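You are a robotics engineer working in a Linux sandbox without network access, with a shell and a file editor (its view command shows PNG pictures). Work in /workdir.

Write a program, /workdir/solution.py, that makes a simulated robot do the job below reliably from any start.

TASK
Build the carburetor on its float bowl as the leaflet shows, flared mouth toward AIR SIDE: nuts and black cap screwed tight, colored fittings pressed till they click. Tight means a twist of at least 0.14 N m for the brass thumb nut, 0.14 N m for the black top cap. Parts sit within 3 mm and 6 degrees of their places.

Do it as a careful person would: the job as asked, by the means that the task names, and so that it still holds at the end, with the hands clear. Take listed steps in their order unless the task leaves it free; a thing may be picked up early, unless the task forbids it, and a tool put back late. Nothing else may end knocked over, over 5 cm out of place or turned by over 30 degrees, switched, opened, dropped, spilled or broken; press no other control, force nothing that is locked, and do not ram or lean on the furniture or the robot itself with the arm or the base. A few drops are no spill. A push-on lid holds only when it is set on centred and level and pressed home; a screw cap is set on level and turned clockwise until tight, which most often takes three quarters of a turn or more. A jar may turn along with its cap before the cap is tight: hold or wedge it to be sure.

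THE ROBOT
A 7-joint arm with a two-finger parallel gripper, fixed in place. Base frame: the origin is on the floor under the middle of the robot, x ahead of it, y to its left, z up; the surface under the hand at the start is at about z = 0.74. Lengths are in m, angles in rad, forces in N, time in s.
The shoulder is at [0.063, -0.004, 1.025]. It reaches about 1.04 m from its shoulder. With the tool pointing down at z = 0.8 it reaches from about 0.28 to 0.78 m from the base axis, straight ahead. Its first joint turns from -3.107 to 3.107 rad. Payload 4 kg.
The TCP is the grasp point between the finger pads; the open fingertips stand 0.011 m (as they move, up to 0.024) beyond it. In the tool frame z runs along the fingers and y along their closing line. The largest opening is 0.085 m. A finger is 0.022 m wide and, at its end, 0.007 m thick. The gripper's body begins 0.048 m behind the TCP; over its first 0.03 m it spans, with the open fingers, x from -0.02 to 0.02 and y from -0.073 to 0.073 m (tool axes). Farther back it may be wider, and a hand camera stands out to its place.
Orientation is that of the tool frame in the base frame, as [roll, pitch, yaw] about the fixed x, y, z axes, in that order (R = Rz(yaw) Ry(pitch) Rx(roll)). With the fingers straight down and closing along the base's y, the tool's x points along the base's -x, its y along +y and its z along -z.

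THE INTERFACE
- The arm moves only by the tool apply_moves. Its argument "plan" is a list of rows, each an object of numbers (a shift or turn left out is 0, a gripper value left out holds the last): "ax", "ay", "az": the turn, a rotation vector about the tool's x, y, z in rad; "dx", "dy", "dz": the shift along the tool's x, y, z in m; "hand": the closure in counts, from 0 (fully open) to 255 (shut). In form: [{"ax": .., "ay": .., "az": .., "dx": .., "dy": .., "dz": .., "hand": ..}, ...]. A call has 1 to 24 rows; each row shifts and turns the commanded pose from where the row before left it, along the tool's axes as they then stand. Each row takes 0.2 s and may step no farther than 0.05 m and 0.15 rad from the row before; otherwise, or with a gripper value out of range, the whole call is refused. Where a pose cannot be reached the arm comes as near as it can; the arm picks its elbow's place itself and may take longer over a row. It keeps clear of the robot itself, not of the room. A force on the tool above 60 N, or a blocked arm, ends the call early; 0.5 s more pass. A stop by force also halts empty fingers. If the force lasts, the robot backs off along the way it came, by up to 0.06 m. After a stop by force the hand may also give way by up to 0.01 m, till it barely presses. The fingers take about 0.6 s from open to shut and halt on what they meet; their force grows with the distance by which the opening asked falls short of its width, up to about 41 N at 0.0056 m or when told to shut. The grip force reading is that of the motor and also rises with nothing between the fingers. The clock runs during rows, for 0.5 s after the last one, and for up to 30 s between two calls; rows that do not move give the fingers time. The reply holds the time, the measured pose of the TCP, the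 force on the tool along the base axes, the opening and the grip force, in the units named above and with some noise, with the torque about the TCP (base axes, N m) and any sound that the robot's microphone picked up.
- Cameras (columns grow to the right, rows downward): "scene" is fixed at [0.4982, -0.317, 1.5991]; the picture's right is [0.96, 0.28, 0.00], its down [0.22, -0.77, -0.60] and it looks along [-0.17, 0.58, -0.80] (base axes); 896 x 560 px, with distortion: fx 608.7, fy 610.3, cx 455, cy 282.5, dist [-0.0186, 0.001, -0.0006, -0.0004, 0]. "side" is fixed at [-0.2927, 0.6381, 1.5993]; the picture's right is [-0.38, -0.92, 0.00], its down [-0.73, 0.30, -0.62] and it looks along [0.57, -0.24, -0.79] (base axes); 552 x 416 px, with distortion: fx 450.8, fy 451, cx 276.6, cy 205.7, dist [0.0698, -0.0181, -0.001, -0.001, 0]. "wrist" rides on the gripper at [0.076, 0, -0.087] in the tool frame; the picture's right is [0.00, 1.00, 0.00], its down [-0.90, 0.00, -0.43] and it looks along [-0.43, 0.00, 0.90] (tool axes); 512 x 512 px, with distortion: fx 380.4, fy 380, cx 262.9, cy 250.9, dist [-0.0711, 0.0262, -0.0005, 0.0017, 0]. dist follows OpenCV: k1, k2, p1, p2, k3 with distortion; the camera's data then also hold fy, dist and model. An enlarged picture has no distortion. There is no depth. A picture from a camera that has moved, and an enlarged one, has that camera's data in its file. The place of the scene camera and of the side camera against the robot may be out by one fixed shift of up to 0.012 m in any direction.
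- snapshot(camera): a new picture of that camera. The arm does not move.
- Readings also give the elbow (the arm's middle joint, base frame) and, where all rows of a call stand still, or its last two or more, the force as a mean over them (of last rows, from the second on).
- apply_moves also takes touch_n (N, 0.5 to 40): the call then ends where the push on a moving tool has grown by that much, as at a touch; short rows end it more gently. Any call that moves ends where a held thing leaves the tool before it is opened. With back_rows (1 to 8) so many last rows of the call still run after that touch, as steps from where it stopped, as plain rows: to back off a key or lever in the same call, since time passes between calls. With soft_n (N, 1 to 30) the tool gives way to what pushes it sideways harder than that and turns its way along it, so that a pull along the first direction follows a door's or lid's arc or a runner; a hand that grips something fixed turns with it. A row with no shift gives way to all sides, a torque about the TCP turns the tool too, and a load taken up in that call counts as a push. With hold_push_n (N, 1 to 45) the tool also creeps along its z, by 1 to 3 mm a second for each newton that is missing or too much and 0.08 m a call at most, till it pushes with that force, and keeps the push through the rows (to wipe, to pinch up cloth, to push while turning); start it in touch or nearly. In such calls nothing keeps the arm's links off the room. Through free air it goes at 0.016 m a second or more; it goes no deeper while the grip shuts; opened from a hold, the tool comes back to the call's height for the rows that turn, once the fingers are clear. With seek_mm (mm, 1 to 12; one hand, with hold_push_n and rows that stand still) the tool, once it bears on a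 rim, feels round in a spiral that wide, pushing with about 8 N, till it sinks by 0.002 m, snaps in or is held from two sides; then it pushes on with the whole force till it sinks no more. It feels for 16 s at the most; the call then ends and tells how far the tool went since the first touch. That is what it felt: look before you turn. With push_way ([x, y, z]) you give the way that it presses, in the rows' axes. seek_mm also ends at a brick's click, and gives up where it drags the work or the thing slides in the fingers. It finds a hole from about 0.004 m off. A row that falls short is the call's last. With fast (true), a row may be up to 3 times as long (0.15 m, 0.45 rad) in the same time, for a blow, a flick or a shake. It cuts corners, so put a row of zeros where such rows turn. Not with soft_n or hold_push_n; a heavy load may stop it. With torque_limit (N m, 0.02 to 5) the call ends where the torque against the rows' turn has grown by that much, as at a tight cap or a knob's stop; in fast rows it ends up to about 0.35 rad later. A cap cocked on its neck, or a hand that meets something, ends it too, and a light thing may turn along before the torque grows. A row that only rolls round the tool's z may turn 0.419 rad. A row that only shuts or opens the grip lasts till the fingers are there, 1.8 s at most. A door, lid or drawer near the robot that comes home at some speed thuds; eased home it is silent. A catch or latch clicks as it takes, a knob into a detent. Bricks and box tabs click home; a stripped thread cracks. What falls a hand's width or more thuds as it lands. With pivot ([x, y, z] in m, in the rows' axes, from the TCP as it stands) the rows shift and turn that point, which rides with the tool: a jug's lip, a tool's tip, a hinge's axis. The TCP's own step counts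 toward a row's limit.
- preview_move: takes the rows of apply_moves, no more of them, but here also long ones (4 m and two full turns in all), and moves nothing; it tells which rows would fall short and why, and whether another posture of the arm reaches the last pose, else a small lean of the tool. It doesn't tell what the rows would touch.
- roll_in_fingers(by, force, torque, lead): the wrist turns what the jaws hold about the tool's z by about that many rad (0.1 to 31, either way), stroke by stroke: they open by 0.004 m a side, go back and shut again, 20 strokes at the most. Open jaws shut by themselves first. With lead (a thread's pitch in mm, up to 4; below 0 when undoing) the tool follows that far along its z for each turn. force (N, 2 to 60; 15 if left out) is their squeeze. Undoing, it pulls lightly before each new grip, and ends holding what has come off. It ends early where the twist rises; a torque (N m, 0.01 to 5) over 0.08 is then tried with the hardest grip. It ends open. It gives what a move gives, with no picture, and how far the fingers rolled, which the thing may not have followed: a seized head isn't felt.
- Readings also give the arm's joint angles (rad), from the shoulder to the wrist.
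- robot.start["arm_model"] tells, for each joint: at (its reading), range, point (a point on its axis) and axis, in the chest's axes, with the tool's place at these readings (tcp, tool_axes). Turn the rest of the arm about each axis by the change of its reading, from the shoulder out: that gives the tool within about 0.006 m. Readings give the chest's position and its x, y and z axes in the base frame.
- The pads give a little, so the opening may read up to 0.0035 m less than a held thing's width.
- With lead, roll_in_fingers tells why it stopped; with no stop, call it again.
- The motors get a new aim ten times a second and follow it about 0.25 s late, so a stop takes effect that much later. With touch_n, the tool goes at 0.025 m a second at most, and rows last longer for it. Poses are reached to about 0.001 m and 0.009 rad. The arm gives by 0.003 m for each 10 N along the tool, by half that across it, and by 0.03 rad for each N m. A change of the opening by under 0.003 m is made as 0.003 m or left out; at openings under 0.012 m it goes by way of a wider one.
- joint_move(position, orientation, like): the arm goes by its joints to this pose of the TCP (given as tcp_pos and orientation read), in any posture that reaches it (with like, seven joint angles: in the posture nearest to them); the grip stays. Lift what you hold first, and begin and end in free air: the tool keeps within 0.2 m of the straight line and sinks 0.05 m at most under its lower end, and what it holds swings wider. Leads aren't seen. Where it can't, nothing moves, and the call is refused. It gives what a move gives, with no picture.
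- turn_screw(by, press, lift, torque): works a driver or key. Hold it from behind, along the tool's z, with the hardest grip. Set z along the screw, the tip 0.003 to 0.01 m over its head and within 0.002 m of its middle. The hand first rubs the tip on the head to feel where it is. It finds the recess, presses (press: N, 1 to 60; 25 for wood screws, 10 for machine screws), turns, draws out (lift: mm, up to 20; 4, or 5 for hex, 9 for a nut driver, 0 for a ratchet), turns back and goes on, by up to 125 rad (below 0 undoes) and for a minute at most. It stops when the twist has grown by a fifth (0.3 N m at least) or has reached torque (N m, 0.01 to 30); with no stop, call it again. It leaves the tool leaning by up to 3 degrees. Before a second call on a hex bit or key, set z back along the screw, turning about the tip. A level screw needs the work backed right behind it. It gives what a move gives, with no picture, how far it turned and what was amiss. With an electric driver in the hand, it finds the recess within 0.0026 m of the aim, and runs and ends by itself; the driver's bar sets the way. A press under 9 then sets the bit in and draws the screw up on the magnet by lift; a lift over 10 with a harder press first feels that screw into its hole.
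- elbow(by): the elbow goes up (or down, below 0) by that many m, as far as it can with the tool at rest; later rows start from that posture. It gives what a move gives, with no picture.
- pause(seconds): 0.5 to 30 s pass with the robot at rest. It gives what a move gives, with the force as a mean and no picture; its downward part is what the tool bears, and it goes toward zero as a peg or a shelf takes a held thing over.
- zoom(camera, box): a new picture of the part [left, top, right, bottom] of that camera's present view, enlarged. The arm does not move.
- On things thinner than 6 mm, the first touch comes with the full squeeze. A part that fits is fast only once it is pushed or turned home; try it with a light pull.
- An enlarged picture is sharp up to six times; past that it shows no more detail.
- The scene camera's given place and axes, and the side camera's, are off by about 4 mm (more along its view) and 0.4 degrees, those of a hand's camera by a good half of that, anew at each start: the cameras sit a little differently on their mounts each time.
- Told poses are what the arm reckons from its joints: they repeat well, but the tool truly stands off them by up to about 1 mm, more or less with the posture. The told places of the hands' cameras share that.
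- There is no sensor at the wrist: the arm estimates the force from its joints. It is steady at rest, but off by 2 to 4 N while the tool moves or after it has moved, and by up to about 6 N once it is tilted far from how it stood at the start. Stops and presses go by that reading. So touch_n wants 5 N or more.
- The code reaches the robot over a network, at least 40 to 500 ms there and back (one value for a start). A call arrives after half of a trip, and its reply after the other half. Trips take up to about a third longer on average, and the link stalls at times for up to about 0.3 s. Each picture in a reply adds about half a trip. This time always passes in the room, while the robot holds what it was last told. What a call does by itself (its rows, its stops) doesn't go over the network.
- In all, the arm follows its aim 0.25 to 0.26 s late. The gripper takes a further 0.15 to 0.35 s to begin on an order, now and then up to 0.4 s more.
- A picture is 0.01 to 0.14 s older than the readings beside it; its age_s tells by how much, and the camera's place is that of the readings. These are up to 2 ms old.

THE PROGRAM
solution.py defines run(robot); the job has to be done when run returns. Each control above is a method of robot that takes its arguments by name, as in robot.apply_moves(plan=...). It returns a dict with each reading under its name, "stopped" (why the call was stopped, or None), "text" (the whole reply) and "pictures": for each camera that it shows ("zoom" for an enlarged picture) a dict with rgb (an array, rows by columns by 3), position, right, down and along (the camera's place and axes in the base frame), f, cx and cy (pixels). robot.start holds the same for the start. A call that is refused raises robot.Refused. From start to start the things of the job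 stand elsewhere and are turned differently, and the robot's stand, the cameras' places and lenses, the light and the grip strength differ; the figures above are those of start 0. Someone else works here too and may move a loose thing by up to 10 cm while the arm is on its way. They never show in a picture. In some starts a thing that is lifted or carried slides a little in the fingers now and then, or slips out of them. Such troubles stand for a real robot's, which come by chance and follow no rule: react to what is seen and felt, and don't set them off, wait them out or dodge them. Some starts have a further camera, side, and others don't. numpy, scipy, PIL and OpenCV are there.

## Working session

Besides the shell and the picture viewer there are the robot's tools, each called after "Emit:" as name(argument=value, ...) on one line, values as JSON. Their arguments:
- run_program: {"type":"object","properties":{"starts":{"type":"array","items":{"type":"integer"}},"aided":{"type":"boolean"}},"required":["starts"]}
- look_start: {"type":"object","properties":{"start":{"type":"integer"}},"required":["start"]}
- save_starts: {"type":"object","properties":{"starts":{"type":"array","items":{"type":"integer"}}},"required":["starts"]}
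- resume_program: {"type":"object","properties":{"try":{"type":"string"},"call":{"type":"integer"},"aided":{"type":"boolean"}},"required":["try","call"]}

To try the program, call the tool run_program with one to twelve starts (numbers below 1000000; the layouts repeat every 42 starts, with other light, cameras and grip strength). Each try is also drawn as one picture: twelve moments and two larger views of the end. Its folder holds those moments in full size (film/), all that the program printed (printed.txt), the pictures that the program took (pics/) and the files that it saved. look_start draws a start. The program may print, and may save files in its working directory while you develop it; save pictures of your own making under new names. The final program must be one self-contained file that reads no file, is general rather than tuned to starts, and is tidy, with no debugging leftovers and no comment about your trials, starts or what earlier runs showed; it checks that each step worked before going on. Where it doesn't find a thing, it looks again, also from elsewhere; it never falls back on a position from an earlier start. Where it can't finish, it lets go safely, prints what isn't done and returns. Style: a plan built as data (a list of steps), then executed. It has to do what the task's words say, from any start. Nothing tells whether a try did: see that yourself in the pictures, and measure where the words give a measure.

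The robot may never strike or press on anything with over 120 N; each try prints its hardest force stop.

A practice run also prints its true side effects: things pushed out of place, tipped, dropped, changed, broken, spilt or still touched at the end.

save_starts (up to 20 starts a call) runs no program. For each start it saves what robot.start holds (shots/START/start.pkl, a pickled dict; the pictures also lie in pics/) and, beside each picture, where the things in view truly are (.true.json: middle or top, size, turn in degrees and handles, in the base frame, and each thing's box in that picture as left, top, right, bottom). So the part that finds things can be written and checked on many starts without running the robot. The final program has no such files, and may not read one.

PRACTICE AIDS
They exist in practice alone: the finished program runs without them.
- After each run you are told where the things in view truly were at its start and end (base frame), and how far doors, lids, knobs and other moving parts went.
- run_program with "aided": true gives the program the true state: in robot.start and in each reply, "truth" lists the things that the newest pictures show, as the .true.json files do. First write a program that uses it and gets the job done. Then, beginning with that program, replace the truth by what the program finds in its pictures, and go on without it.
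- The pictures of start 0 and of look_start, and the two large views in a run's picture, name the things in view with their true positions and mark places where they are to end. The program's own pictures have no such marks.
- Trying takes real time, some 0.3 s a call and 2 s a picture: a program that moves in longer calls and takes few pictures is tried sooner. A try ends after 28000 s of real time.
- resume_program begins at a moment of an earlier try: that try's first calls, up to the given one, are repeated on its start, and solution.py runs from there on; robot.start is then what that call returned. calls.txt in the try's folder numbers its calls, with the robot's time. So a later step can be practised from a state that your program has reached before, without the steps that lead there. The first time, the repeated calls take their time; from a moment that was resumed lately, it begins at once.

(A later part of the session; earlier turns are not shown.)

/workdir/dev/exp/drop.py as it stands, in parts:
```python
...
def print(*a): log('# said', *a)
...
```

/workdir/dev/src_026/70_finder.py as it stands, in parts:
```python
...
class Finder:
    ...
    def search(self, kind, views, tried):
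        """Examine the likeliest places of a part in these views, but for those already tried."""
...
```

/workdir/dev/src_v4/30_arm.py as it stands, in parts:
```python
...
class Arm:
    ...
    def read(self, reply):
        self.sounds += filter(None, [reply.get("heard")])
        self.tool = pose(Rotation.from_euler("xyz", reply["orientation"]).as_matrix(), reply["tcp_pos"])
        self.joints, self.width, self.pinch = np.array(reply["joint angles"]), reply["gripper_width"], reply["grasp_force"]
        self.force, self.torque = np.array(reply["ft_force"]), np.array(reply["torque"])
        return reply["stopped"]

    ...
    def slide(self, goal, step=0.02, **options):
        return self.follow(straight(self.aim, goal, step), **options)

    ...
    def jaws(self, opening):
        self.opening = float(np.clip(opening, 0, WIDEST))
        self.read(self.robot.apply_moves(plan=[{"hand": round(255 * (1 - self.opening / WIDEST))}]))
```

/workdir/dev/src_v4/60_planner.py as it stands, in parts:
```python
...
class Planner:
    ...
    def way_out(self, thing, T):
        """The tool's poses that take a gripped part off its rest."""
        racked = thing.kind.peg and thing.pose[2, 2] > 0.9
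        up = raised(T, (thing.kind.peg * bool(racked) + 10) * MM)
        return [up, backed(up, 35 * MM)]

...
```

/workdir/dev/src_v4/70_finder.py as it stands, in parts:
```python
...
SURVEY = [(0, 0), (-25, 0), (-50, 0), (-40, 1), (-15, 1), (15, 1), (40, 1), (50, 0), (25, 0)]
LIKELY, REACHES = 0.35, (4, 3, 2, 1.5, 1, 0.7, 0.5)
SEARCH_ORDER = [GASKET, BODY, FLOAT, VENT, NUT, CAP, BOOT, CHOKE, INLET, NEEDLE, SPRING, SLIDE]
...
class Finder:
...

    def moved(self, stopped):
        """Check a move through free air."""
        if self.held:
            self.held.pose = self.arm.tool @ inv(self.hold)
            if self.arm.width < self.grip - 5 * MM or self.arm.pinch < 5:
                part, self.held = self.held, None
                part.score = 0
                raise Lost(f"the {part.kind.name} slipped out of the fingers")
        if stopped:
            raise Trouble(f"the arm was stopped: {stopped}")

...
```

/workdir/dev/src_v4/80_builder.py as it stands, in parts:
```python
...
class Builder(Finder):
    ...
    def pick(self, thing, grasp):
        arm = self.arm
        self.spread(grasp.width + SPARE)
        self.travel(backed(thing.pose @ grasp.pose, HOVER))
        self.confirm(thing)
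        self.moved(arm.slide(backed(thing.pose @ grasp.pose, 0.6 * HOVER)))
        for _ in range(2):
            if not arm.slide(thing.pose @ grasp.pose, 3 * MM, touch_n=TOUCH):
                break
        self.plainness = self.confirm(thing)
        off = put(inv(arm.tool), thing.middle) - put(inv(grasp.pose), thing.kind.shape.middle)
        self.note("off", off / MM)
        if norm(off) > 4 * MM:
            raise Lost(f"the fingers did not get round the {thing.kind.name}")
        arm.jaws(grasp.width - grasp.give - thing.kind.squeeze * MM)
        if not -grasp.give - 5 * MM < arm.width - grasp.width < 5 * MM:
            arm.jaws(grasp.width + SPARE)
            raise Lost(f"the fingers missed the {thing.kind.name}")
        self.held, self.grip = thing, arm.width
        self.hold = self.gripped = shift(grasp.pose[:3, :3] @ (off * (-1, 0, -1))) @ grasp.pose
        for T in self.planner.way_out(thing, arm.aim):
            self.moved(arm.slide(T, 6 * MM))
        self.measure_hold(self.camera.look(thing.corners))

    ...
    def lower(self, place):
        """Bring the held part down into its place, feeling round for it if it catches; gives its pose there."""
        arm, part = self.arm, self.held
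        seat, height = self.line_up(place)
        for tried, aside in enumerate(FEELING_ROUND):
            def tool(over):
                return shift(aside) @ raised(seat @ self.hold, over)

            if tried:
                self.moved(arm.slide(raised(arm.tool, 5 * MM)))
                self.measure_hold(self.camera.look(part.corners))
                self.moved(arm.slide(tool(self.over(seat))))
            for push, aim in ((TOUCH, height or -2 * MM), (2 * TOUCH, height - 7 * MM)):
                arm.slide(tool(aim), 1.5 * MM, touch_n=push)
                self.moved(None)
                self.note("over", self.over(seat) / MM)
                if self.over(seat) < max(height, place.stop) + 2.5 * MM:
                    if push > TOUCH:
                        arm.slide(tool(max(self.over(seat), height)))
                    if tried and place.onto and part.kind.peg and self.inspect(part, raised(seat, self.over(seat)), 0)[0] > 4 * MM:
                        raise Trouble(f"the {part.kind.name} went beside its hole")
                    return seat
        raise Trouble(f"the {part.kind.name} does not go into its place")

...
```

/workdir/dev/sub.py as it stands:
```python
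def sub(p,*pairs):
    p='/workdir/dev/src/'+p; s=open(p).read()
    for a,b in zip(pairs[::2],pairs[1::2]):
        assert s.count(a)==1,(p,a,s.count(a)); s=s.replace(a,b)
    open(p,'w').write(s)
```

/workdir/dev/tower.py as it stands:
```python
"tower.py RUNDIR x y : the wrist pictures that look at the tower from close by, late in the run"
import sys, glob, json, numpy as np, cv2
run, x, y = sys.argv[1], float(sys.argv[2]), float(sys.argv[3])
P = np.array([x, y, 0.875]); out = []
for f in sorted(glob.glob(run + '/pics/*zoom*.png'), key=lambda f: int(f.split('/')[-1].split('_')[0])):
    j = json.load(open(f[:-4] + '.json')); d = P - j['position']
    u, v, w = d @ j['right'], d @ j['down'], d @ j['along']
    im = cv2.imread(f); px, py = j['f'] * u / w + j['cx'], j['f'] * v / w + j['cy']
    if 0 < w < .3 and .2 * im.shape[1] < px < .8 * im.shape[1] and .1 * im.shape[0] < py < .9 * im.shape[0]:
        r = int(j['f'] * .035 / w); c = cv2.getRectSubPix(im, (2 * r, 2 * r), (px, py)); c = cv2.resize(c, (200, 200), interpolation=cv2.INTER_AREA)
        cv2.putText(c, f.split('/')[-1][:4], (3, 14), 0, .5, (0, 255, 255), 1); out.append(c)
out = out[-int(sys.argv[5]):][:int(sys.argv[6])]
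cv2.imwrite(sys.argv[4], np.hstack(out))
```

```bash
cd /workdir && ls runs/056_start172; cat dev/dbg.py; grep -n "self.note" dev/src/*.py | cut -c1-200
```

```text
calls.txt
film
film.png
fits.pkl
line100.state
line1003.state
line1027.state
line140.state
line165.state
line195.state
line221.state
line427.state
line453.state
line58.state
line656.state
line689.state
line713.state
line737.state
line774.state
line806.state
line832.state
line859.state
line886.state
line910.state
log.txt
pics
printed.txt
solution.py
step00.state
step01.state
step02.state
step03.state
step04.state
step05.state
step06.state
step07.state
step08.state
step09.state
step10.state
step11.state
step12.state
step13.state


# ======== development harness
import pickle, base64, zlib, traceback, os, time
np.set_printoptions(precision=1, suppress=True, linewidth=200)
LOG = open('log.txt', 'w')
import builtins
def log(*a): builtins.print(*a, file=LOG, flush=True)
KN = {k.name: k for k in list(globals().values()) if isinstance(k, Kind)}
SN = {id(k.shape): k.name.split()[-1] if k is not CAP else 'topcap' for k in KN.values()}
class Tap:
    def __init__(s, robot, start=None, n=0): s.r = robot; s.start = start or robot.start; s.Refused = robot.Refused; s.n = n; s.truth = []; s.pics = 0
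    def __getattr__(s, name):
        def call(**kw):
            t0 = time.time()
            try: r = getattr(s.r, name)(**kw)
            except s.Refused as e: log('  - %s REFUSED %s' % (name, str(e)[:150]), np.array(kw.get('like', [])), BB.arm.joints); raise
            s.n += 1; w = WALL.setdefault(name, [0, 0, 0]); w[0] += 1; w[1] += time.time() - t0; w[2] += len(r.get('pictures') or ())
            if r.get('truth'): s.truth = r['truth']
            if name in ('zoom', 'snapshot'): return r
            o = {k: v for k, v in kw.items() if k not in ('plan', 'position', 'orientation', 'like')}
            if 'plan' in kw: o['n'] = len(kw['plan']); o.update({'hand': kw['plan'][0]['hand']} if 'hand' in kw['plan'][0] else {})
            extra = {k: v for k, v in r.items() if k not in KNOWN and not k.startswith('stopped')}
            log('  %d %s %s z=%.1f F=%s tz=%.3f w=%.1f g=%.0f %s %s' % (s.n, name[:5], o, (r['tcp_pos'][2] - .74) * 1000, np.array(r['ft_force']), r['torque'][2], r['gripper_width'] * 1000, r['grasp_force'], (r['stopped'] or '').replace('the force on the tool changed by as much as was asked','TOUCH').split('; the commanded')[0][:140], extra or ''))
            return r
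        return call
KNOWN = {'stopped', 'text', 'time', 'tcp_pos', 'orientation', 'ft_force', 'torque', 'gripper_width', 'grasp_force', 'joint angles', 'elbow', 'pictures', 'truth', 'chest position', 'chest axes', 'mean force', "joints allow a turn about the tool's z of"}
_fit, _look, _spot = fit, Camera.look, Scene.spot
FITS = []; WALL = {}; T0 = time.time()
def look(self, *a, **k):
    v = _look(self, *a, **k); v.n = TAP.n; v.truth = TAP.truth; return v
Camera.look = look
def fit(shape, T, views, *a, **k):
    R, m = _fit(shape, T, views, *a, **k)
    FITS.append((TAP.n, SN.get(id(shape)), T, R, float(m), [(getattr(v, 'n', -1), v.pose) for v in views])); return R, m
import re
Finder.note = lambda self, *w: log('#', re.sub(r'np.float\d+\(([^)]*)\)', r'\1', ' '.join('%.2f' % x if isinstance(x, (float, np.floating)) else str(x) for x in w)))
def save(b, name):
    st = dict(n=TAP.n, held=b.held and b.scene.things.index(b.held), things=[(t.kind.name, t.pose, t.score, t.loose) for t in b.scene.things], scene={k: v for k, v in vars(b.scene).items() if k != 'things'},
              cam={k: v for k, v in vars(b.camera).items() if k not in ('arm', 'first')}, arm={k: v for k, v in vars(b.arm).items() if k not in ('robot', 'reply')},
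              own={k: v for k, v in vars(b).items() if k not in ('robot', 'arm', 'scene', 'camera', 'planner', 'held') and isinstance(v, (int, float, str, np.ndarray, np.floating, type(None)))},
              start={k: ({c: {q: (x[:, :, :] * 0 if q == 'rgb' else x) for q, x in p.items()} for c, p in v.items()} if k == 'pictures' else v) for k, v in TAP.start.items() if k != 'truth'})
    open(name + '.state', 'wb').write(zlib.compress(pickle.dumps(st)))
def tell(b, kind):
    B = b.scene.the(BOWL).pose
    for t in TAP.truth:
        if t['name'].split()[-1] == kind.name.split()[-1] and norm(np.array(t['centre']) - B[:3, 3]) < .2:
            log('# truth', t['name'], put(inv(B), t['centre'])[:2] / MM, 'z', [round((z - .74) * 1000) for z in t['foot_top_z']], 'tilt', t['tilt'], *(['yaw %.1f' % ((t['yaw'] - heading_of(B[:3, 0]) / DEG + 90) % 180 - 90)] if kind.sides else ['yaw %.0f bowl %.0f' % (t['yaw'], heading_of(B[:3, 0]) / DEG)] if kind in (NUT, CAP) else []))
_do, _survey = Builder.do, Builder.survey
def do(self, step, *a, **k):
    n = PLAN.index(step)
    if n < FIRST or n in SKIP: return
    log('==', n, step.name, 'call', TAP.n, 'cpu %.0f' % time.process_time(), 'wall %.0f' % (time.time() - T0)); save(self, 'step%02d' % n)
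    if n > LAST: raise SystemError('end of test')
    try: return _do(self, step, *a, **k)
    finally: tell(self, step.kind)
def survey(self):
    global BB; BB = self
    if not STATE:
        _survey(self); B = inv(self.scene.the(BOWL).pose)
        log('error', self.camera.error * 1000, 'table %.4f' % self.scene.table, 'clutter', len(self.scene.clutter))
        for t in self.scene.things: log('thing', t.kind.name, '%.2f' % t.score, put(B, t.middle) / MM, 'up %.1f' % t.pose[2, 2], '%.0f' % (heading_of((B @ t.pose)[:3, 0]) / DEG))
        return
    st = ST; self.scene.things = [Thing(KN[k], *r) for k, *r in st['things']]
    vars(self.scene).update(st['scene']); vars(self.camera).update(st['cam']); vars(self.arm).update(st['arm']); vars(self).update(st['own'])
    self.held = None if st.get('held') is None else self.scene.things[st['held']]
    if 'experiment' in globals(): experiment(self); raise SystemError
Builder.do, Builder.survey = do, survey
_mh = Builder.measure_hold
def measure_hold(self, view):
    _mh(self, view); p = self.held
    c = [t for t in view.truth if t['name'].split()[-1] == p.kind.name.split()[-1] and norm(np.array(t['centre']) - p.middle) < .04]
    if c:
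        m = (p.corners.min(0) + p.corners.max(0)) / 2; e = (m - c[0]['centre']) / MM
        log('#   err', e, 'tilt %.0f/%.0f' % (between(p.pose[:3, 2], Z) / DEG, c[0]['tilt']), '!!' if norm(e) > 2.5 else '')
Builder.measure_hold = measure_hold
_br = Builder.bear_round
def bear_round(self, seat, *a):
    r = _br(self, seat, *a); log('# bear_round', r); return r
Builder.bear_round = bear_round
_line_up = Builder.line_up
def line_up(self, place):
    r = _line_up(self, place); self.seat_ = r[0]; save(self, 'line%d' % TAP.n); return r
Builder.line_up = line_up
_run = run
def run(robot):
    global TAP, ST
    ST = pickle.loads(zlib.decompress(base64.b64decode(STATE))) if STATE else None
    TAP = Tap(robot, ST and ST['start'], ST['n'] if ST else 0)
    try: _run(TAP)
    except SystemError: pass
    except Exception: log(traceback.format_exc()); print(traceback.format_exc()[-300:])
    pickle.dump(FITS, open('fits.pkl', 'wb')); log('cpu %.0f' % time.process_time(), 'calls', TAP.n, 'wall %.0f' % (time.time() - T0), {k: np.round(v) for k, v in WALL.items()})
dev/src/70_finder.py:155:        self.note("shades", shades)
dev/src/70_finder.py:206:        self.note("examine", kind.name, [(round(float(s), 2), round(float(m), 2), round(T[2, 2], 1)) for s, m, T in scores][:6], score, met)
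dev/src/70_finder.py:218:            self.note("perched", score, met, guess.pose[2, 2], (guess.middle[2] - self.scene.table) / MM)
dev/src/70_finder.py:267:        self.note("confirm", round(float(met), 2), (thing.middle - put(before, thing.kind.shape.middle)) / MM)
dev/src/80_builder.py:34:        self.note("hold", round(float(met), 2), untwist(inv(view.tool) @ part.pose @ self.gripped) / np.repeat((MM, DEG), 3))
dev/src/80_builder.py:49:        self.note("off", off / MM)
dev/src/80_builder.py:79:                self.note("onto", (seat - planned)[:3, 3] / MM)
dev/src/80_builder.py:102:                self.note("over", self.over(seat) / MM)
dev/src/80_builder.py:141:            self.note("pressed", off / MM, arm.force, arm.sounds)
dev/src/80_builder.py:160:        self.note("twist", np.mean(torques[:3]) - np.mean(torques[3:]), np.array(torques) * 100)
dev/src/80_builder.py:188:            self.note("bearing", arm.force, arm.width / MM, (arm.tool - top)[:3, 3] / MM)
dev/src/80_builder.py:190:            self.note("borne", arm.force, arm.width / MM, (arm.tool - top)[:3, 3] / MM)
dev/src/80_builder.py:243:            self.note("squared", (arm.tool - T)[:3, 3] @ out / MM, (arm.tool - T)[2, 3] / MM, arm.force)
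dev/src/80_builder.py:259:        self.note("check", round(float(met), 2), off / np.repeat((MM, DEG), 3))
dev/src/80_builder.py:302:                self.note("grasp", grasp.key, grasp.give)
dev/src/80_builder.py:311:                self.note("trouble", trouble)
```

```bash
cd /workdir && cat > dev/grips.py <<'EOF'
"grips.py RUNS... : width and force of each first grip, and the least force while it was held"
import sys, glob, re
for run in sys.argv[1:]:
  for d in sorted(glob.glob('runs/%s*' % run)):
    try: L = open(d + '/log.txt').read().splitlines()
    except OSError: continue
    out, step, armed, cur = [], '', False, None
    for l in L:
        if l.startswith('=='): step = l.split()[1]
        if l.startswith('# off'): armed = True; continue
        m = re.search(r"w=([\d.]+) g=(\d+)", l)
        if not m: continue
        w, g = float(m[1]), int(m[2]); h = re.search(r"'hand': (\d+)", l)
        if armed and h: cur = [step, 85 * (1 - int(h[1]) / 255), w, g, g]; out.append(cur); armed = False
        elif h: cur = None
        elif cur: cur[4] = min(cur[4], g)
    print(d[5:], ' '.join('%s:%.0f/%.1f/%d/%d' % tuple(c) for c in out if c[0] in '2 3 4 10 11 12'.split()))
EOF
python3 dev/grips.py 056 04 05[0-5] | cut -c1-220 | tail -60
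```

```text
040_start52 2:54/55.9/18/17 3:33/39.1/36/36 3:33/39.1/36/35 4:0/22.1/37/36 4:0/22.1/37/36 10:2/10.1/24/24 11:12/20.4/30/28 12:46/47.5/18/17
040_start53 2:54/56.0/20/18 3:33/39.2/33/32 4:0/22.0/42/41 4:0/22.0/42/41 10:2/10.0/27/27 11:12/20.8/42/42 12:46/48.0/19/19
040_start54 2:54/55.9/18/17 3:33/39.3/23/22 4:0/21.9/38/37 4:0/21.9/38/37 10:2/10.0/27/27 11:12/20.7/31/30 12:46/47.9/18/17
040_start57 2:54/55.9/17/17 3:33/39.1/18/18 4:0/22.0/26/26 4:0/22.0/26/25 10:2/9.9/18/17 11:12/20.9/26/25 12:46/47.9/17/17
040_start58 2:54/55.9/17/17 3:33/39.2/18/18 4:0/21.8/30/30 4:0/21.8/30/29 10:2/10.0/23/23 11:12/20.7/26/26 12:46/47.7/17/16
040_start59 2:54/56.2/16/16 3:33/39.2/27/26 4:0/22.0/45/45 4:0/22.0/45/44 10:2/10.1/32/31 11:12/20.9/35/35 12:46/47.5/16/16
040_start64 2:54/56.2/17/17 3:33/39.4/23/22 4:0/21.8/33/32 4:0/21.8/33/32 10:2/10.1/21/21 11:12/20.3/26/26 12:46/47.6/18/18 12:46/47.6/18/17
040_start65 2:54/56.0/18/18 3:33/39.3/20/20 4:0/22.0/34/34 4:0/22.0/33/33 10:2/10.0/24/24 11:12/20.4/34/33 12:46/47.6/19/19
041_start45 2:54/56.1/18/17 3:33/39.1/32/32 4:0/22.0/33/32 4:0/21.7/32/32 4:0/21.7/33/32
041_start46 2:54/55.9/18/18 3:33/39.1/20/19 4:0/22.1/24/24 4:0/22.1/25/24
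041_start49 2:54/56.2/19/19 3:33/39.4/24/23 4:0/21.8/40/40 4:0/21.8/40/40
041_start53 2:54/56.0/19/19 3:33/39.2/32/32 4:0/22.0/42/33 4:0/22.0/41/41 4:0/22.0/42/41
041_start59 2:54/56.2/17/16 3:33/39.2/27/26 4:0/22.0/45/44 4:0/21.6/45/44 4:0/21.6/45/44
041_start66 2:54/56.1/18/17 3:33/39.3/30/30 4:0/22.1/39/38 4:0/21.5/39/39
044_start36 2:54/55.9/20/20 3:33/39.2/34/33 4:0/21.9/43/42 4:0/21.6/43/42
044_start37 
044_start40 2:54/56.1/18/18 3:33/39.1/33/33 4:0/22.1/34/33 4:0/22.1/34/34 4:0/22.1/34/34
046_start120 2:54/56.2/19/18 3:33/39.4/29/28 4:14/21.8/40/40 4:14/21.8/40/40 10:2/10.1/28/27 11:12/20.3/41/40 12:46/47.6/19/18
046_start121 2:54/56.0/17/0
046_start124 2:54/56.1/17/17 3:33/39.3/22/22 4:14/21.6/29/29 4:14/21.6/30/30 10:2/9.9/27/27 11:12/20.7/30/30 12:46/48.0/17/17
046_start126 2:54/56.0/18/18 3:33/39.2/31/31 4:14/22.0/39/38 4:14/21.6/39/38 10:2/10.0/27/26 11:12/20.8/31/31 12:46/48.0/18/18
046_start127 2:54/55.9/17/17 3:33/39.1/22/22 4:14/22.0/30/30 4:14/22.0/30/30 10:2/9.9/27/27 11:12/20.9/31/30 12:46/47.5/18/18
046_start128 2:54/56.0/20/20 3:33/39.1/34/34 4:14/34.5/35/34 4:14/21.5/35/34 4:14/21.5/35/34 10:2/9.9/23/22 11:12/20.3/28/27 12:46/48.1/21/20
046_start129 2:54/55.9/17/16 3:33/39.1/37/37 4:14/22.1/47/46 4:14/21.6/47/46 4:14/21.6/47/46 4:14/22.1/47/46 4:14/22.1/47/44 4:14/22.1/47/47 4:14/22.1/47/45 4:14/22.1/46/46 4:14/21.6/47/46 4:14/21.6/47/44
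046_start130 2:54/56.1/16/16 3:33/39.3/23/22 4:14/21.5/37/37 4:14/22.1/37/37 10:2/9.9/27/27 11:12/20.8/30/29 12:46/47.9/18/17 12:46/47.9/18/17
046_start131 2:54/55.9/17/16 3:33/39.1/27/26 4:14/22.1/30/29 4:14/22.1/30/29 10:2/9.6/35/34 11:12/20.4/37/37 12:46/48.0/18/18
046_start133 2:54/56.0/17/17 3:33/39.2/31/31 4:14/22.1/39/38 4:14/22.1/39/39 10:2/9.9/24/24 11:12/20.3/32/31 12:46/48.0/19/18
046_start135 2:54/56.1/18/0
046_start136 2:54/56.0/18/18 3:33/39.2/19/19 4:14/22.0/24/24 4:14/21.6/24/24 4:14/21.6/24/23 10:2/10.0/24/24 11:12/20.4/26/26 12:46/47.6/20/18
047_start137 
047_start138 
047_start139 
047_start140 
047_start141 
047_start142 
047_start143 
047_start144 
048_start137 2:54/56.0/21/21 2:54/56.0/17/17 3:33/39.1/26/25 4:14/22.0/38/37 4:14/21.7/42/42 4:14/21.7/42/42 10:2/10.1/32/31 10:2/10.1/38/38 11:12/20.7/43/42 12:46/47.7/21/21 12:46/48.1/21/20
048_start138 2:54/56.0/18/18 2:54/56.0/18/18 3:33/39.3/39/39 4:14/22.0/39/38 4:14/22.0/39/39 4:14/22.0/39/39 10:2/10.0/26/26 10:2/9.5/29/28 10:2/10.0/31/30 10:2/10.0/29/28 11:12/20.8/40/40 12:46/48.0/18/18 12:46/47.5/19/
048_start139 2:54/56.0/17/17 3:33/39.1/21/21 4:14/21.7/32/32 4:14/21.7/28/28 4:14/21.7/28/28 10:2/10.1/26/26 11:12/20.3/29/28 11:12/20.3/36/35 11:12/20.3/36/35 12:46/48.1/17/17
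048_start140 2:54/56.0/16/16 2:54/56.0/17/17 3:33/39.2/47/46 4:14/22.0/46/46 4:14/22.0/47/47 4:14/22.0/47/46 10:2/10.0/33/32 11:12/20.4/48/48 11:12/20.8/48/47 12:46/48.0/18/18 12:46/48.0/17/16
048_start141 2:54/55.9/18/18 3:33/39.1/24/24 4:14/22.1/36/36 4:14/22.1/40/39 4:14/22.1/36/36 10:2/9.9/30/30 10:2/9.9/25/25 10:2/9.9/30/29 10:2/9.9/29/29 10:2/9.9/29/29 10:2/9.9/27/26 10:2/9.9/36/36 10:2/9.9/25/24 10:2/9.
048_start142 2:54/56.0/18/17 2:54/56.0/18/0 2:54/56.3/18/17 2:54/56.0/17/0 3:33/39.2/27/26 4:14/22.0/38/38 4:14/22.0/38/38 10:2/10.1/24/24 10:58/58.3/0/0 10:58/65.5/34/34 10:2/10.1/24/24 10:2/10.1/26/26 11:12/20.9/30/30 
048_start143 2:54/56.0/17/17 2:54/56.0/17/16 2:54/54.0/0/0 3:33/39.2/31/30 3:33/39.2/31/30 3:33/39.2/31/30 3:33/39.2/31/30 3:33/39.2/31/30 3:33/39.2/31/30 3:33/39.2/30/30 4:22/30.0/45/44 4:14/21.6/44/44 4:14/22.0/44/43 1
048_start144 2:54/56.1/16/16 3:33/39.1/37/36 4:33/33.2/0/0 4:14/21.7/46/45 4:14/21.7/46/45 4:14/21.7/46/45 4:14/21.7/46/46 10:2/9.9/35/35 10:2/9.9/35/35 10:2/9.9/34/33 11:12/20.8/47/46 11:12/20.5/47/47 12:46/48.0/17/16
050_start148 2:54/55.9/18/17 3:33/39.1/39/38 12:46/47.5/19/18
051_start121 2:54/56.0/17/16 2:54/56.0/18/17 2:18/20.0/18/18 2:18/20.0/18/18 2:18/20.0/18/17
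051_start135 2:54/56.1/18/18 2:54/56.1/18/18 2:54/56.1/18/18 2:54/56.1/21/0 2:54/56.4/21/0 2:54/56.1/21/0 2:54/56.1/20/0 2:54/56.1/21/0
051_start139 2:54/56.0/17/17 2:54/56.0/18/18 2:54/56.0/16/16
051_start145 2:54/56.0/17/17 2:18/19.9/17/17 2:18/19.9/18/17 2:18/19.9/18/17
052_start135 2:54/56.1/18/18 2:54/56.1/18/17 2:18/20.1/18/18 2:54/56.1/18/18
052_start139 2:54/56.0/17/16 2:54/56.0/21/21 2:54/56.0/17/17
052_start145 2:54/55.7/17/17 2:18/19.9/18/17 2:54/56.0/18/18 2:18/19.9/18/18 2:18/20.4/18/17 3:33/39.2/29/28 4:14/22.1/36/36 4:14/21.6/36/36 4:14/21.6/37/35 4:14/22.1/36/36 4:14/22.1/36/36
052_start157 2:54/55.5/21/20 2:18/20.0/16/16 3:33/39.3/42/41 4:14/22.0/42/42 4:14/21.5/42/42 4:14/21.5/42/42 4:14/22.0/42/42
052_start158 2:54/55.6/20/20 2:18/20.0/17/16 2:18/20.0/17/16 2:18/20.0/17/16 2:18/20.0/21/20 3:33/39.2/33/32 4:14/21.9/42/42 4:14/21.9/42/42 4:14/21.9/42/42 4:14/21.9/42/42
052_start159 2:54/56.0/18/17 2:54/56.0/18/17 2:54/56.0/17/17 2:54/56.0/17/17 2:54/56.0/18/18 3:33/39.2/36/35 4:14/21.6/37/36 4:14/22.1/36/36 4:14/21.6/36/36 4:14/21.6/36/36
054_start46 4:14/21.6/25/24 4:14/21.6/24/24
055_start129 2:54/55.9/17/16 3:33/39.1/37/37 4:14/22.1/47/46 4:14/22.1/47/46 4:14/21.6/47/47
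055_start131 2:54/55.9/17/17 3:33/39.1/28/27 4:14/22.1/30/29 4:14/22.1/30/29
055_start59 2:54/56.2/18/17 3:33/39.2/28/26 4:14/22.0/35/35 4:14/22.0/36/35
```

```bash
cd /workdir && python3 - <<'EOF'
import sys
sys.path.insert(0,'dev')
from sub import sub
sub('70_finder.py', '''    def moved(self, stopped):
        """Check a move through free air."""
        if self.held:
            self.held.pose = self.arm.tool @ inv(self.hold)
            if self.arm.width < self.grip - 5 * MM or self.arm.pinch < 5:
''', '''    def holds(self):
        """Tells whether the part is still between the fingers; a slack grip is tightened first."""
        arm = self.arm
        for _ in range(2):
            if arm.pinch < SLACK_PINCH and arm.width > self.grip - 5 * MM:
                arm.jaws(arm.opening - 3.5 * MM)
        return arm.width > self.grip - 5 * MM

    def moved(self, stopped):
        """Check a move through free air."""
        if self.held:
            self.held.pose = self.arm.tool @ inv(self.hold)
            if not self.holds():
''', '''LIKELY, REACHES = 0.35, (4, 3, 2, 1.5, 1, 0.7, 0.5)''', '''LIKELY, SLACK_PINCH, REACHES = 0.35, 10, (4, 3, 2, 1.5, 1, 0.7, 0.5)''')
sub('80_builder.py', '''        for T in self.planner.way_out(thing, arm.aim):
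            self.moved(arm.slide(T, 6 * MM))
''', '''        self.moved(None)
        for T in self.planner.way_out(thing, arm.aim):
            self.moved(arm.slide(T, 6 * MM))
''')
EOF
grep -n "def holds" -A22 dev/src/70_finder.py; grep -n "6, 0, 25" -B3 -A3 dev/src/*.py
```

```text
35:    def holds(self):
36-        """Tells whether the part is still between the fingers; a slack grip is tightened first."""
37-        arm = self.arm
38-        for _ in range(2):
39-            if arm.pinch < SLACK_PINCH and arm.width > self.grip - 5 * MM:
40-                arm.jaws(arm.opening - 3.5 * MM)
41-        return arm.width > self.grip - 5 * MM
42-
43-    def moved(self, stopped):
44-        """Check a move through free air."""
45-        if self.held:
46-            self.held.pose = self.arm.tool @ inv(self.hold)
47-            if not self.holds():
48-                part, self.held = self.held, None
49-                part.score = 0
50-                raise Lost(f"the {part.kind.name} slipped out of the fingers")
51-        if stopped:
52-            raise Trouble(f"the arm was stopped: {stopped}")
53-
54-    def travel(self, goal):
55-        for T in self.planner.route(goal, self.hand(), self.held, self.hold):
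56-            self.moved(self.arm.go(T))
57-            if norm(self.arm.force) > 20:
dev/src/25_kinds.py-65-             (Grip(24, (0, 24), 8, X), Grip(42, (0, 24), 8, Y)), reversible=True)
dev/src/25_kinds.py-66-GASKET = Kind("gasket", gasket_shape(), "mint", 2, (UPRIGHT,),
dev/src/25_kinds.py-67-              tuple(Grip(width, (0, 3), 3, Y, 8, at)
dev/src/25_kinds.py:68:                    for width, *at in ((56, 0, 0), (20, 55, 0), (20, -55, 0), (6, 0, 25), (6, 0, -25))),
dev/src/25_kinds.py-69-              reversible=True, squeeze=2, sure=0.45)
dev/src/25_kinds.py-70-BODY = Kind("carburetor body", body_shape(), "steel", 1, (UPRIGHT,), (Grip(41, (46, 68), 15, X),), sure=0.45)
dev/src/25_kinds.py-71-NUT = Kind("thumb nut", nut_shape(), "brass", 0, (UPRIGHT, LYING, UPENDED), (Grip(22, (9, 30), 12),))
```

```bash
cd /workdir && python3 - <<'EOF'
import sys
sys.path.insert(0,'dev')
from sub import sub
sub('70_finder.py', '''        arm = self.arm
        for _ in range(2):
            if arm.pinch < SLACK_PINCH and arm.width > self.grip - 5 * MM:
                arm.jaws(arm.opening - 3.5 * MM)
        return arm.width > self.grip - 5 * MM
''', '''        arm, least = self.arm, max(self.grip - 5 * MM, self.grip / 2)
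        for _ in range(2):
            if arm.pinch < SLACK_PINCH and arm.width > least:
                arm.jaws(arm.opening - 3.5 * MM)
        return arm.width > least
''')
EOF
python3 dev/mk.py && python3 -m py_compile solution.py; python3 dev/tower.py runs/058_start198 0.506 0.485 dev/a.png 14 8; python3 dev/tower.py runs/058_start199 0.541 0.449 dev/b.png 14 8; python3 dev/tower.py runs/058_start206 0.576 0.414 dev/c.png 14 8; python3 -c "
import cv2, numpy as np
ims=[cv2.imread(f'dev/{n}.png') for n in 'abc']
w=max(i.shape[1] for i in ims)
cv2.imwrite('dev/abc.png', np.vstack([np.pad(i,((0,0),(0,w-i.shape[1]),(0,0))) for i in ims]))"
```

```text
(no output)
```

Emit:
run_program(starts=[201,135,145,121])

```text
start 201: the program ran to its end; ended at 2420 s after 1401 calls; force stops 0; side effects: none; picture: runs/061_start201/film.png
truly, at the start (base frame, m): black float middle [0.127, 0.459, 0.752], turned 5.0 degrees; black float middle [0.214, 0.636, 0.752], turned 45.0 degrees; green bowl gasket middle [0.035, 0.573, 0.755], turned -45.0 degrees; carburetor body middle [0.322, 0.286, 0.779], turned 21.0 degrees; throttle slide middle [0.428, 0.189, 0.769], turned 71.0 degrees; brass jet needle middle [0.517, 0.333, 0.778], turned -45.0 degrees; slide spring middle [0.57, 0.09, 0.752], turned -11.0 degrees; brass thumb nut middle [0.292, 0.544, 0.751], turned -145.0 degrees; brass thumb nut middle [0.285, 0.76, 0.751], turned -62.0 degrees; black top cap middle [0.516, 0.203, 0.758], turned 151.0 degrees; red cable boot middle [0.211, 0.431, 0.748], turned 40.0 degrees; blue choke plunger middle [0.62, 0.315, 0.748], turned 114.0 degrees; yellow vent cap middle [0.601, 0.248, 0.773], turned -45.0 degrees; white fuel inlet middle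 [0.643, 0.205, 0.779], turned -45.0 degrees
truly, at the end (base frame, m): black float middle [0.41, 0.437, 0.776], turned -43.0 degrees; black float middle [0.388, 0.461, 0.776], turned -45.0 degrees; green bowl gasket middle [0.4, 0.45, 0.793], turned -45.0 degrees; carburetor body middle [0.398, 0.448, 0.834], turned -45.0 degrees; throttle slide middle [0.4, 0.45, 0.836], turned 100.0 degrees; slide spring middle [0.399, 0.45, 0.872], turned 34.0 degrees; brass thumb nut middle [0.445, 0.404, 0.815], turned -83.0 degrees; brass thumb nut middle [0.354, 0.494, 0.815], turned -54.0 degrees; black top cap middle [0.399, 0.449, 0.882], turned -36.0 degrees; red cable boot middle [0.399, 0.449, 0.903], turned -52.0 degrees; blue choke plunger middle [0.425, 0.475, 0.859], turned 66.0 degrees; yellow vent cap middle [0.373, 0.422, 0.859], turned 31.0 degrees; white fuel inlet middle [0.405, 0.415, 0.848], turned 38.0 degrees
Done: first float on its pin
Done: second float on its pin
Done: gasket over the studs
Done: body over the studs
Done: first thumb nut
Done: second thumb nut
Done: white inlet in the side boss
blue choke in the rear boss: the blue choke plunger is no longer at its place
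Done: blue choke in the rear boss
Done: yellow vent in the front boss
Done: slide in the tower
Done: needle in the slide
Done: spring in the slide
Done: black cap on the tower
Done: red boot on the cap

start 135: the program ran to its end; ended at 1973 s after 1022 calls; force stops 0; side effects: none; picture: runs/061_start135/film.png
truly, at the start (base frame, m): black float middle [0.457, 0.273, 0.752], turned 68.0 degrees; black float middle [0.336, 0.381, 0.752], turned 151.0 degrees; green bowl gasket middle [0.035, 0.573, 0.755], turned -45.0 degrees; carburetor body middle [0.213, 0.572, 0.779], turned 38.0 degrees; throttle slide middle [0.736, 0.175, 0.769], turned -70.0 degrees; brass jet needle middle [0.517, 0.333, 0.778], turned -45.0 degrees; slide spring middle [0.537, 0.379, 0.752], turned 142.0 degrees; brass thumb nut middle [0.174, 0.436, 0.751], turned 115.0 degrees; brass thumb nut middle [0.199, 0.696, 0.751], turned 111.0 degrees; black top cap middle [0.483, 0.108, 0.758], turned -67.0 degrees; red cable boot middle [0.238, 0.261, 0.748], turned 140.0 degrees; blue choke plunger middle [0.458, 0.175, 0.748], turned -85.0 degrees; yellow vent cap middle [0.601, 0.247, 0.773], turned -45.0 degrees; white fuel inlet middle [0.643, 0.205, 0.779], turned -45.0 degrees
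truly, at the end (base frame, m): black float middle [0.388, 0.46, 0.776], turned 133.0 degrees; black float middle [0.411, 0.437, 0.776], turned 136.0 degrees; green bowl gasket middle [0.4, 0.449, 0.793], turned -45.0 degrees; carburetor body middle [0.398, 0.448, 0.834], turned -45.0 degrees; throttle slide middle [0.4, 0.449, 0.836], turned -37.0 degrees; slide spring middle [0.4, 0.449, 0.872], turned -65.0 degrees; brass thumb nut middle [0.445, 0.404, 0.815], turned -73.0 degrees; brass thumb nut middle [0.354, 0.494, 0.815], turned -91.0 degrees; black top cap middle [0.399, 0.449, 0.882], turned 121.0 degrees; red cable boot middle [0.399, 0.449, 0.903], turned -49.0 degrees; blue choke plunger middle [0.425, 0.475, 0.859], turned -55.0 degrees; yellow vent cap middle [0.372, 0.422, 0.859], turned -18.0 degrees; white fuel inlet middle [0.405, 0.415, 0.848], turned 10.0 degrees
first float on its pin: the float is no longer at its place
Done: first float on its pin
Done: second float on its pin
Done: gasket over the studs
Done: body over the studs
Done: first thumb nut
Done: second thumb nut
Done: white inlet in the side boss
Done: blue choke in the rear boss
Done: yellow vent in the front boss
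Done: slide in the tower
Done: needle in the slide
Done: spring in the slide
Done: black cap on the tower
Done: red boot on the cap

start 145: the program ran to its end; ended at 1725 s after 988 calls; force stops 0; side effects: none; picture: runs/061_start145/film.png
truly, at the start (base frame, m): black float middle [0.443, -0.049, 0.752], turned 115.0 degrees; black float middle [0.39, 0.052, 0.752], turned -21.0 degrees; green bowl gasket middle [0.383, 0.181, 0.755], turned -87.0 degrees; carburetor body middle [0.556, 0.178, 0.779], turned -26.0 degrees; throttle slide middle [0.343, -0.368, 0.769], turned 168.0 degrees; brass jet needle middle [0.551, -0.331, 0.778], turned -90.0 degrees; slide spring middle [0.453, -0.256, 0.752], turned -159.0 degrees; brass thumb nut middle [0.578, -0.042, 0.751], turned 163.0 degrees; brass thumb nut middle [0.428, -0.159, 0.751], turned -92.0 degrees; black top cap middle [0.427, -0.338, 0.758], turned 122.0 degrees; red cable boot middle [0.397, -0.609, 0.748], turned -127.0 degrees; blue choke plunger middle [0.49, -0.445, 0.748], turned -90.0 degrees; yellow vent cap middle [0.55, -0.45, 0.773], turned -90.0 degrees; white fuel inlet middle [0.55, -0.51, 0.779], turned -90.0 degrees
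truly, at the end (base frame, m): black float middle [0.55, -0.182, 0.776], turned 91.0 degrees; black float middle [0.55, -0.148, 0.776], turned -90.0 degrees; green bowl gasket middle [0.551, -0.166, 0.793], turned 90.0 degrees; carburetor body middle [0.548, -0.166, 0.834], turned -90.0 degrees; throttle slide middle [0.55, -0.165, 0.836], turned -160.0 degrees; brass jet needle middle [0.55, -0.165, 0.838], turned -57.0 degrees; slide spring middle [0.55, -0.165, 0.872], turned -142.0 degrees; brass thumb nut middle [0.55, -0.101, 0.815], turned -132.0 degrees; brass thumb nut middle [0.55, -0.229, 0.815], turned 57.0 degrees; black top cap middle [0.55, -0.166, 0.882], turned -62.0 degrees; red cable boot middle [0.55, -0.166, 0.903], turned -105.0 degrees; blue choke plunger middle [0.586, -0.166, 0.859], turned 35.0 degrees; yellow vent cap middle [0.512, -0.165, 0.859], turned -74.0 degrees; white fuel inlet middle [0.53, -0.194, 0.848], turned 1.0 degrees
Done: first float on its pin
Done: second float on its pin
Done: gasket over the studs
Done: body over the studs
Done: first thumb nut
second thumb nut: the thumb nut is no longer at its place
Done: second thumb nut
Done: white inlet in the side boss
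Done: blue choke in the rear boss
Done: yellow vent in the front boss
Done: slide in the tower
Done: needle in the slide
Done: spring in the slide
Done: black cap on the tower
Done: red boot on the cap

start 121: the program ran to its end; ended at 2117 s after 1072 calls; force stops 0; side effects: none; picture: runs/061_start121/film.png
truly, at the start (base frame, m): black float middle [0.24, 0.754, 0.752], turned -139.0 degrees; black float middle [0.37, 0.685, 0.752], turned -15.0 degrees; green bowl gasket middle [0.141, 0.537, 0.755], turned -45.0 degrees; carburetor body middle [0.394, 0.528, 0.779], turned -84.0 degrees; throttle slide middle [0.859, 0.103, 0.769], turned 20.0 degrees; brass jet needle middle [0.623, 0.298, 0.778], turned -45.0 degrees; slide spring middle [0.561, 0.231, 0.752], turned 142.0 degrees; brass thumb nut middle [0.048, 0.541, 0.751], turned 53.0 degrees; brass thumb nut middle [0.224, 0.35, 0.751], turned 178.0 degrees; black top cap middle [0.64, 0.194, 0.758], turned 47.0 degrees; red cable boot middle [0.74, 0.072, 0.748], turned 15.0 degrees; blue choke plunger middle [0.478, 0.262, 0.748], turned -100.0 degrees; yellow vent cap middle [0.707, 0.212, 0.773], turned -45.0 degrees; white fuel inlet middle [0.75, 0.17, 0.779], turned -45.0 degrees
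truly, at the end (base frame, m): black float middle [0.494, 0.425, 0.776], turned 135.0 degrees; black float middle [0.517, 0.402, 0.776], turned -45.0 degrees; green bowl gasket middle [0.506, 0.414, 0.793], turned 135.0 degrees; carburetor body middle [0.504, 0.412, 0.834], turned -45.0 degrees; throttle slide middle [0.505, 0.413, 0.836], turned 49.0 degrees; slide spring middle [0.505, 0.414, 0.872], turned 143.0 degrees; brass thumb nut middle [0.551, 0.369, 0.815], turned -91.0 degrees; brass thumb nut middle [0.46, 0.459, 0.815], turned -91.0 degrees; black top cap middle [0.505, 0.413, 0.882], turned -136.0 degrees; red cable boot middle [0.505, 0.413, 0.903], turned 156.0 degrees; blue choke plunger middle [0.531, 0.439, 0.859], turned -55.0 degrees; yellow vent cap middle [0.478, 0.386, 0.859], turned -45.0 degrees; white fuel inlet middle [0.511, 0.379, 0.848], turned 60.0 degrees
Done: first float on its pin
Done: second float on its pin
Done: gasket over the studs
Done: body over the studs
Done: first thumb nut
Done: second thumb nut
Done: white inlet in the side boss
Done: blue choke in the rear boss
Done: yellow vent in the front boss
Done: slide in the tower
Done: needle in the slide
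Done: spring in the slide
Done: black cap on the tower
Done: red boot on the cap
```

View /workdir/dev/abc.png

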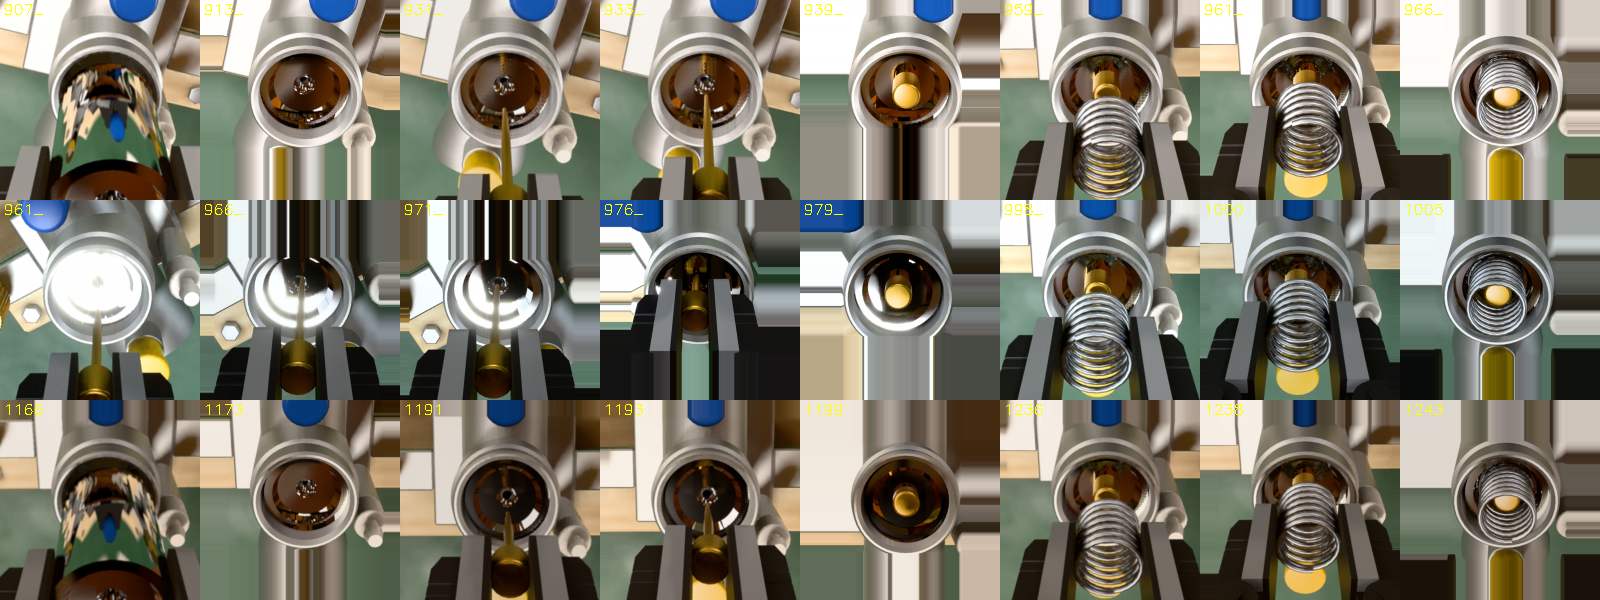

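```bash
cd /workdir; cat dev/mg.py; python3 dev/mg.py 061; python3 dev/grips.py 061; grep -n "bear\|borne\|^==" runs/061_start201/log.txt | head -40
```

```text
import re,glob,sys,numpy as np
for d in sorted(glob.glob('/workdir/runs/%s*'%sys.argv[1]),key=lambda d:int(d.split('start')[1])):
    L=open(d+'/log.txt').read().split('\n'); step=None; tw={}; g={}; br={}; heard={}; fmax=0; chk={}; nb={}
    for l in L:
        if l.startswith('=='): step=int(l.split()[1])
        if l.startswith('# twist'): tw.setdefault(step,[]).append(float(l.split()[2]))
        if 'torque_limit' in l: g[step]=re.search(r' g=(\d+)',l)[1]
        if l.startswith('# borne'): nb[step]=nb.get(step,0)+1
        if l.startswith('# bear_round'): br[step]=l.split()[2][0]+str(nb[step])
        m=re.search(r"'heard': (.*)\}",l)
        if m: heard.setdefault(step,[]).append(re.sub(r"[^a-z ]",'',m[1]).split()[-1] if 'snap' not in m[1] and 'click' not in m[1] else 'c')
        m=re.search(r'F=\[([^\]]*)\]',l)
        if m: fmax=max(fmax,np.linalg.norm(np.array(m[1].split(),float)))
    print(d.split('start')[1],' '.join('%d: g%s n%d %.2f %s|'%(k,g[k],len(v),np.mean(v[-6:]),br.get(k,'')) for k,v in tw.items()),' '.join('%d%s'%(k,''.join(v)) for k,v in heard.items()),'F%.0f'%fmax, L[-2].split('calls')[0])
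121 4: g48 n7 0.16 | 5: g48 n7 0.18 | 12: g5 n6 0.24 | 6c 7c 8c 13c F28 cpu 179 
135 4: g40 n8 0.20 T2| 5: g40 n6 0.27 T2| 12: g19 n6 0.38 | 6c 7c 8c 13c F29 cpu 143 
145 4: g36 n6 0.17 T2| 5: g37 n6 0.14 T2| 12: g16 n6 0.20 | 6c 7c 8c 13c F29 cpu 150 
201 4: g21 n16 0.14 T2| 5: g20 n30 0.03 T3| 12: g20 n6 0.31 | 6c 7c 8c 13c F28 cpu 177 
061_start121 2:54/56.0/17/16 3:33/39.1/42/42 4:14/22.0/47/46 4:14/22.0/47/46 10:2/9.9/30/30 11:12/20.9/38/37 12:46/48.1/17/17
061_start135 2:54/56.1/18/17 3:33/39.1/31/31 4:14/22.1/39/38 4:14/22.1/39/39 10:2/9.5/28/28 11:12/20.4/39/39 12:46/47.6/19/19
061_start145 2:54/55.7/17/17 3:33/39.2/29/29 4:14/22.1/36/35 4:14/22.1/36/36 10:2/10.1/26/26 11:12/20.7/37/36 12:46/47.9/17/17
061_start201 2:54/56.2/3/3 3:33/39.4/20/20 4:22/30.0/17/17 4:14/21.8/21/20 4:14/21.8/20/20 10:2/10.1/13/13 11:12/20.7/17/16 12:46/48.0/4/4
44:== 0 first float on its pin call 37 cpu 83 wall 231
87:== 1 second float on its pin call 78 cpu 86 wall 318
120:== 2 gasket over the studs call 108 cpu 88 wall 356
151:== 3 body over the studs call 134 cpu 90 wall 404
190:== 4 first thumb nut call 169 cpu 102 wall 475
553:# bearing [-0.2 -6.2 22.5] 15.60 [0.4 0.2 1.2]
555:# borne [ -3.1 -10.1  23.9] 18.30 [ 2.5 -2.1  0.5]
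563:# bearing [-1.4 -4.4 24.2] 16.40 [-0.3  0.7  1.3]
565:# borne [-0.3 -8.5 20.1] 20.30 [ 2.1 -0.9 -1. ]
567:# bear_round True
571:== 5 second thumb nut call 516 cpu 118 wall 1073
1089:# bearing [-1.1 -4.5 24.7] 16.00 [-0.4  1.7  1.6]
1091:# borne [ -2.3 -10.9  26.2] 16.80 [ 2.5 -3.1  1.5]
1099:# bearing [-1.9 -5.4 25. ] 16.80 [1.2 0.1 1.1]
1101:# borne [0.  0.1 3.8] 14.80 [ 4.7 -2.   1.6]
1109:# bearing [-0.8 -4.2 23.3] 15.60 [0.3 1.  1.3]
1111:# borne [ -0.4 -14.   23.9] 16.00 [ 3.4 -5.2  1.7]
1113:# bear_round True
1117:== 6 white inlet in the side boss call 1015 cpu 136 wall 1992
1157:== 7 blue choke in the rear boss call 1046 cpu 139 wall 2031
1267:== 8 yellow vent in the front boss call 1143 cpu 158 wall 2173
1310:== 9 slide in the tower call 1177 cpu 160 wall 2221
1341:== 10 needle in the slide call 1203 cpu 165 wall 2261
1372:== 11 spring in the slide call 1229 cpu 167 wall 2297
1403:== 12 black cap on the tower call 1255 cpu 170 wall 2336
1514:== 13 red boot on the cap call 1355 cpu 174 wall 2751
```

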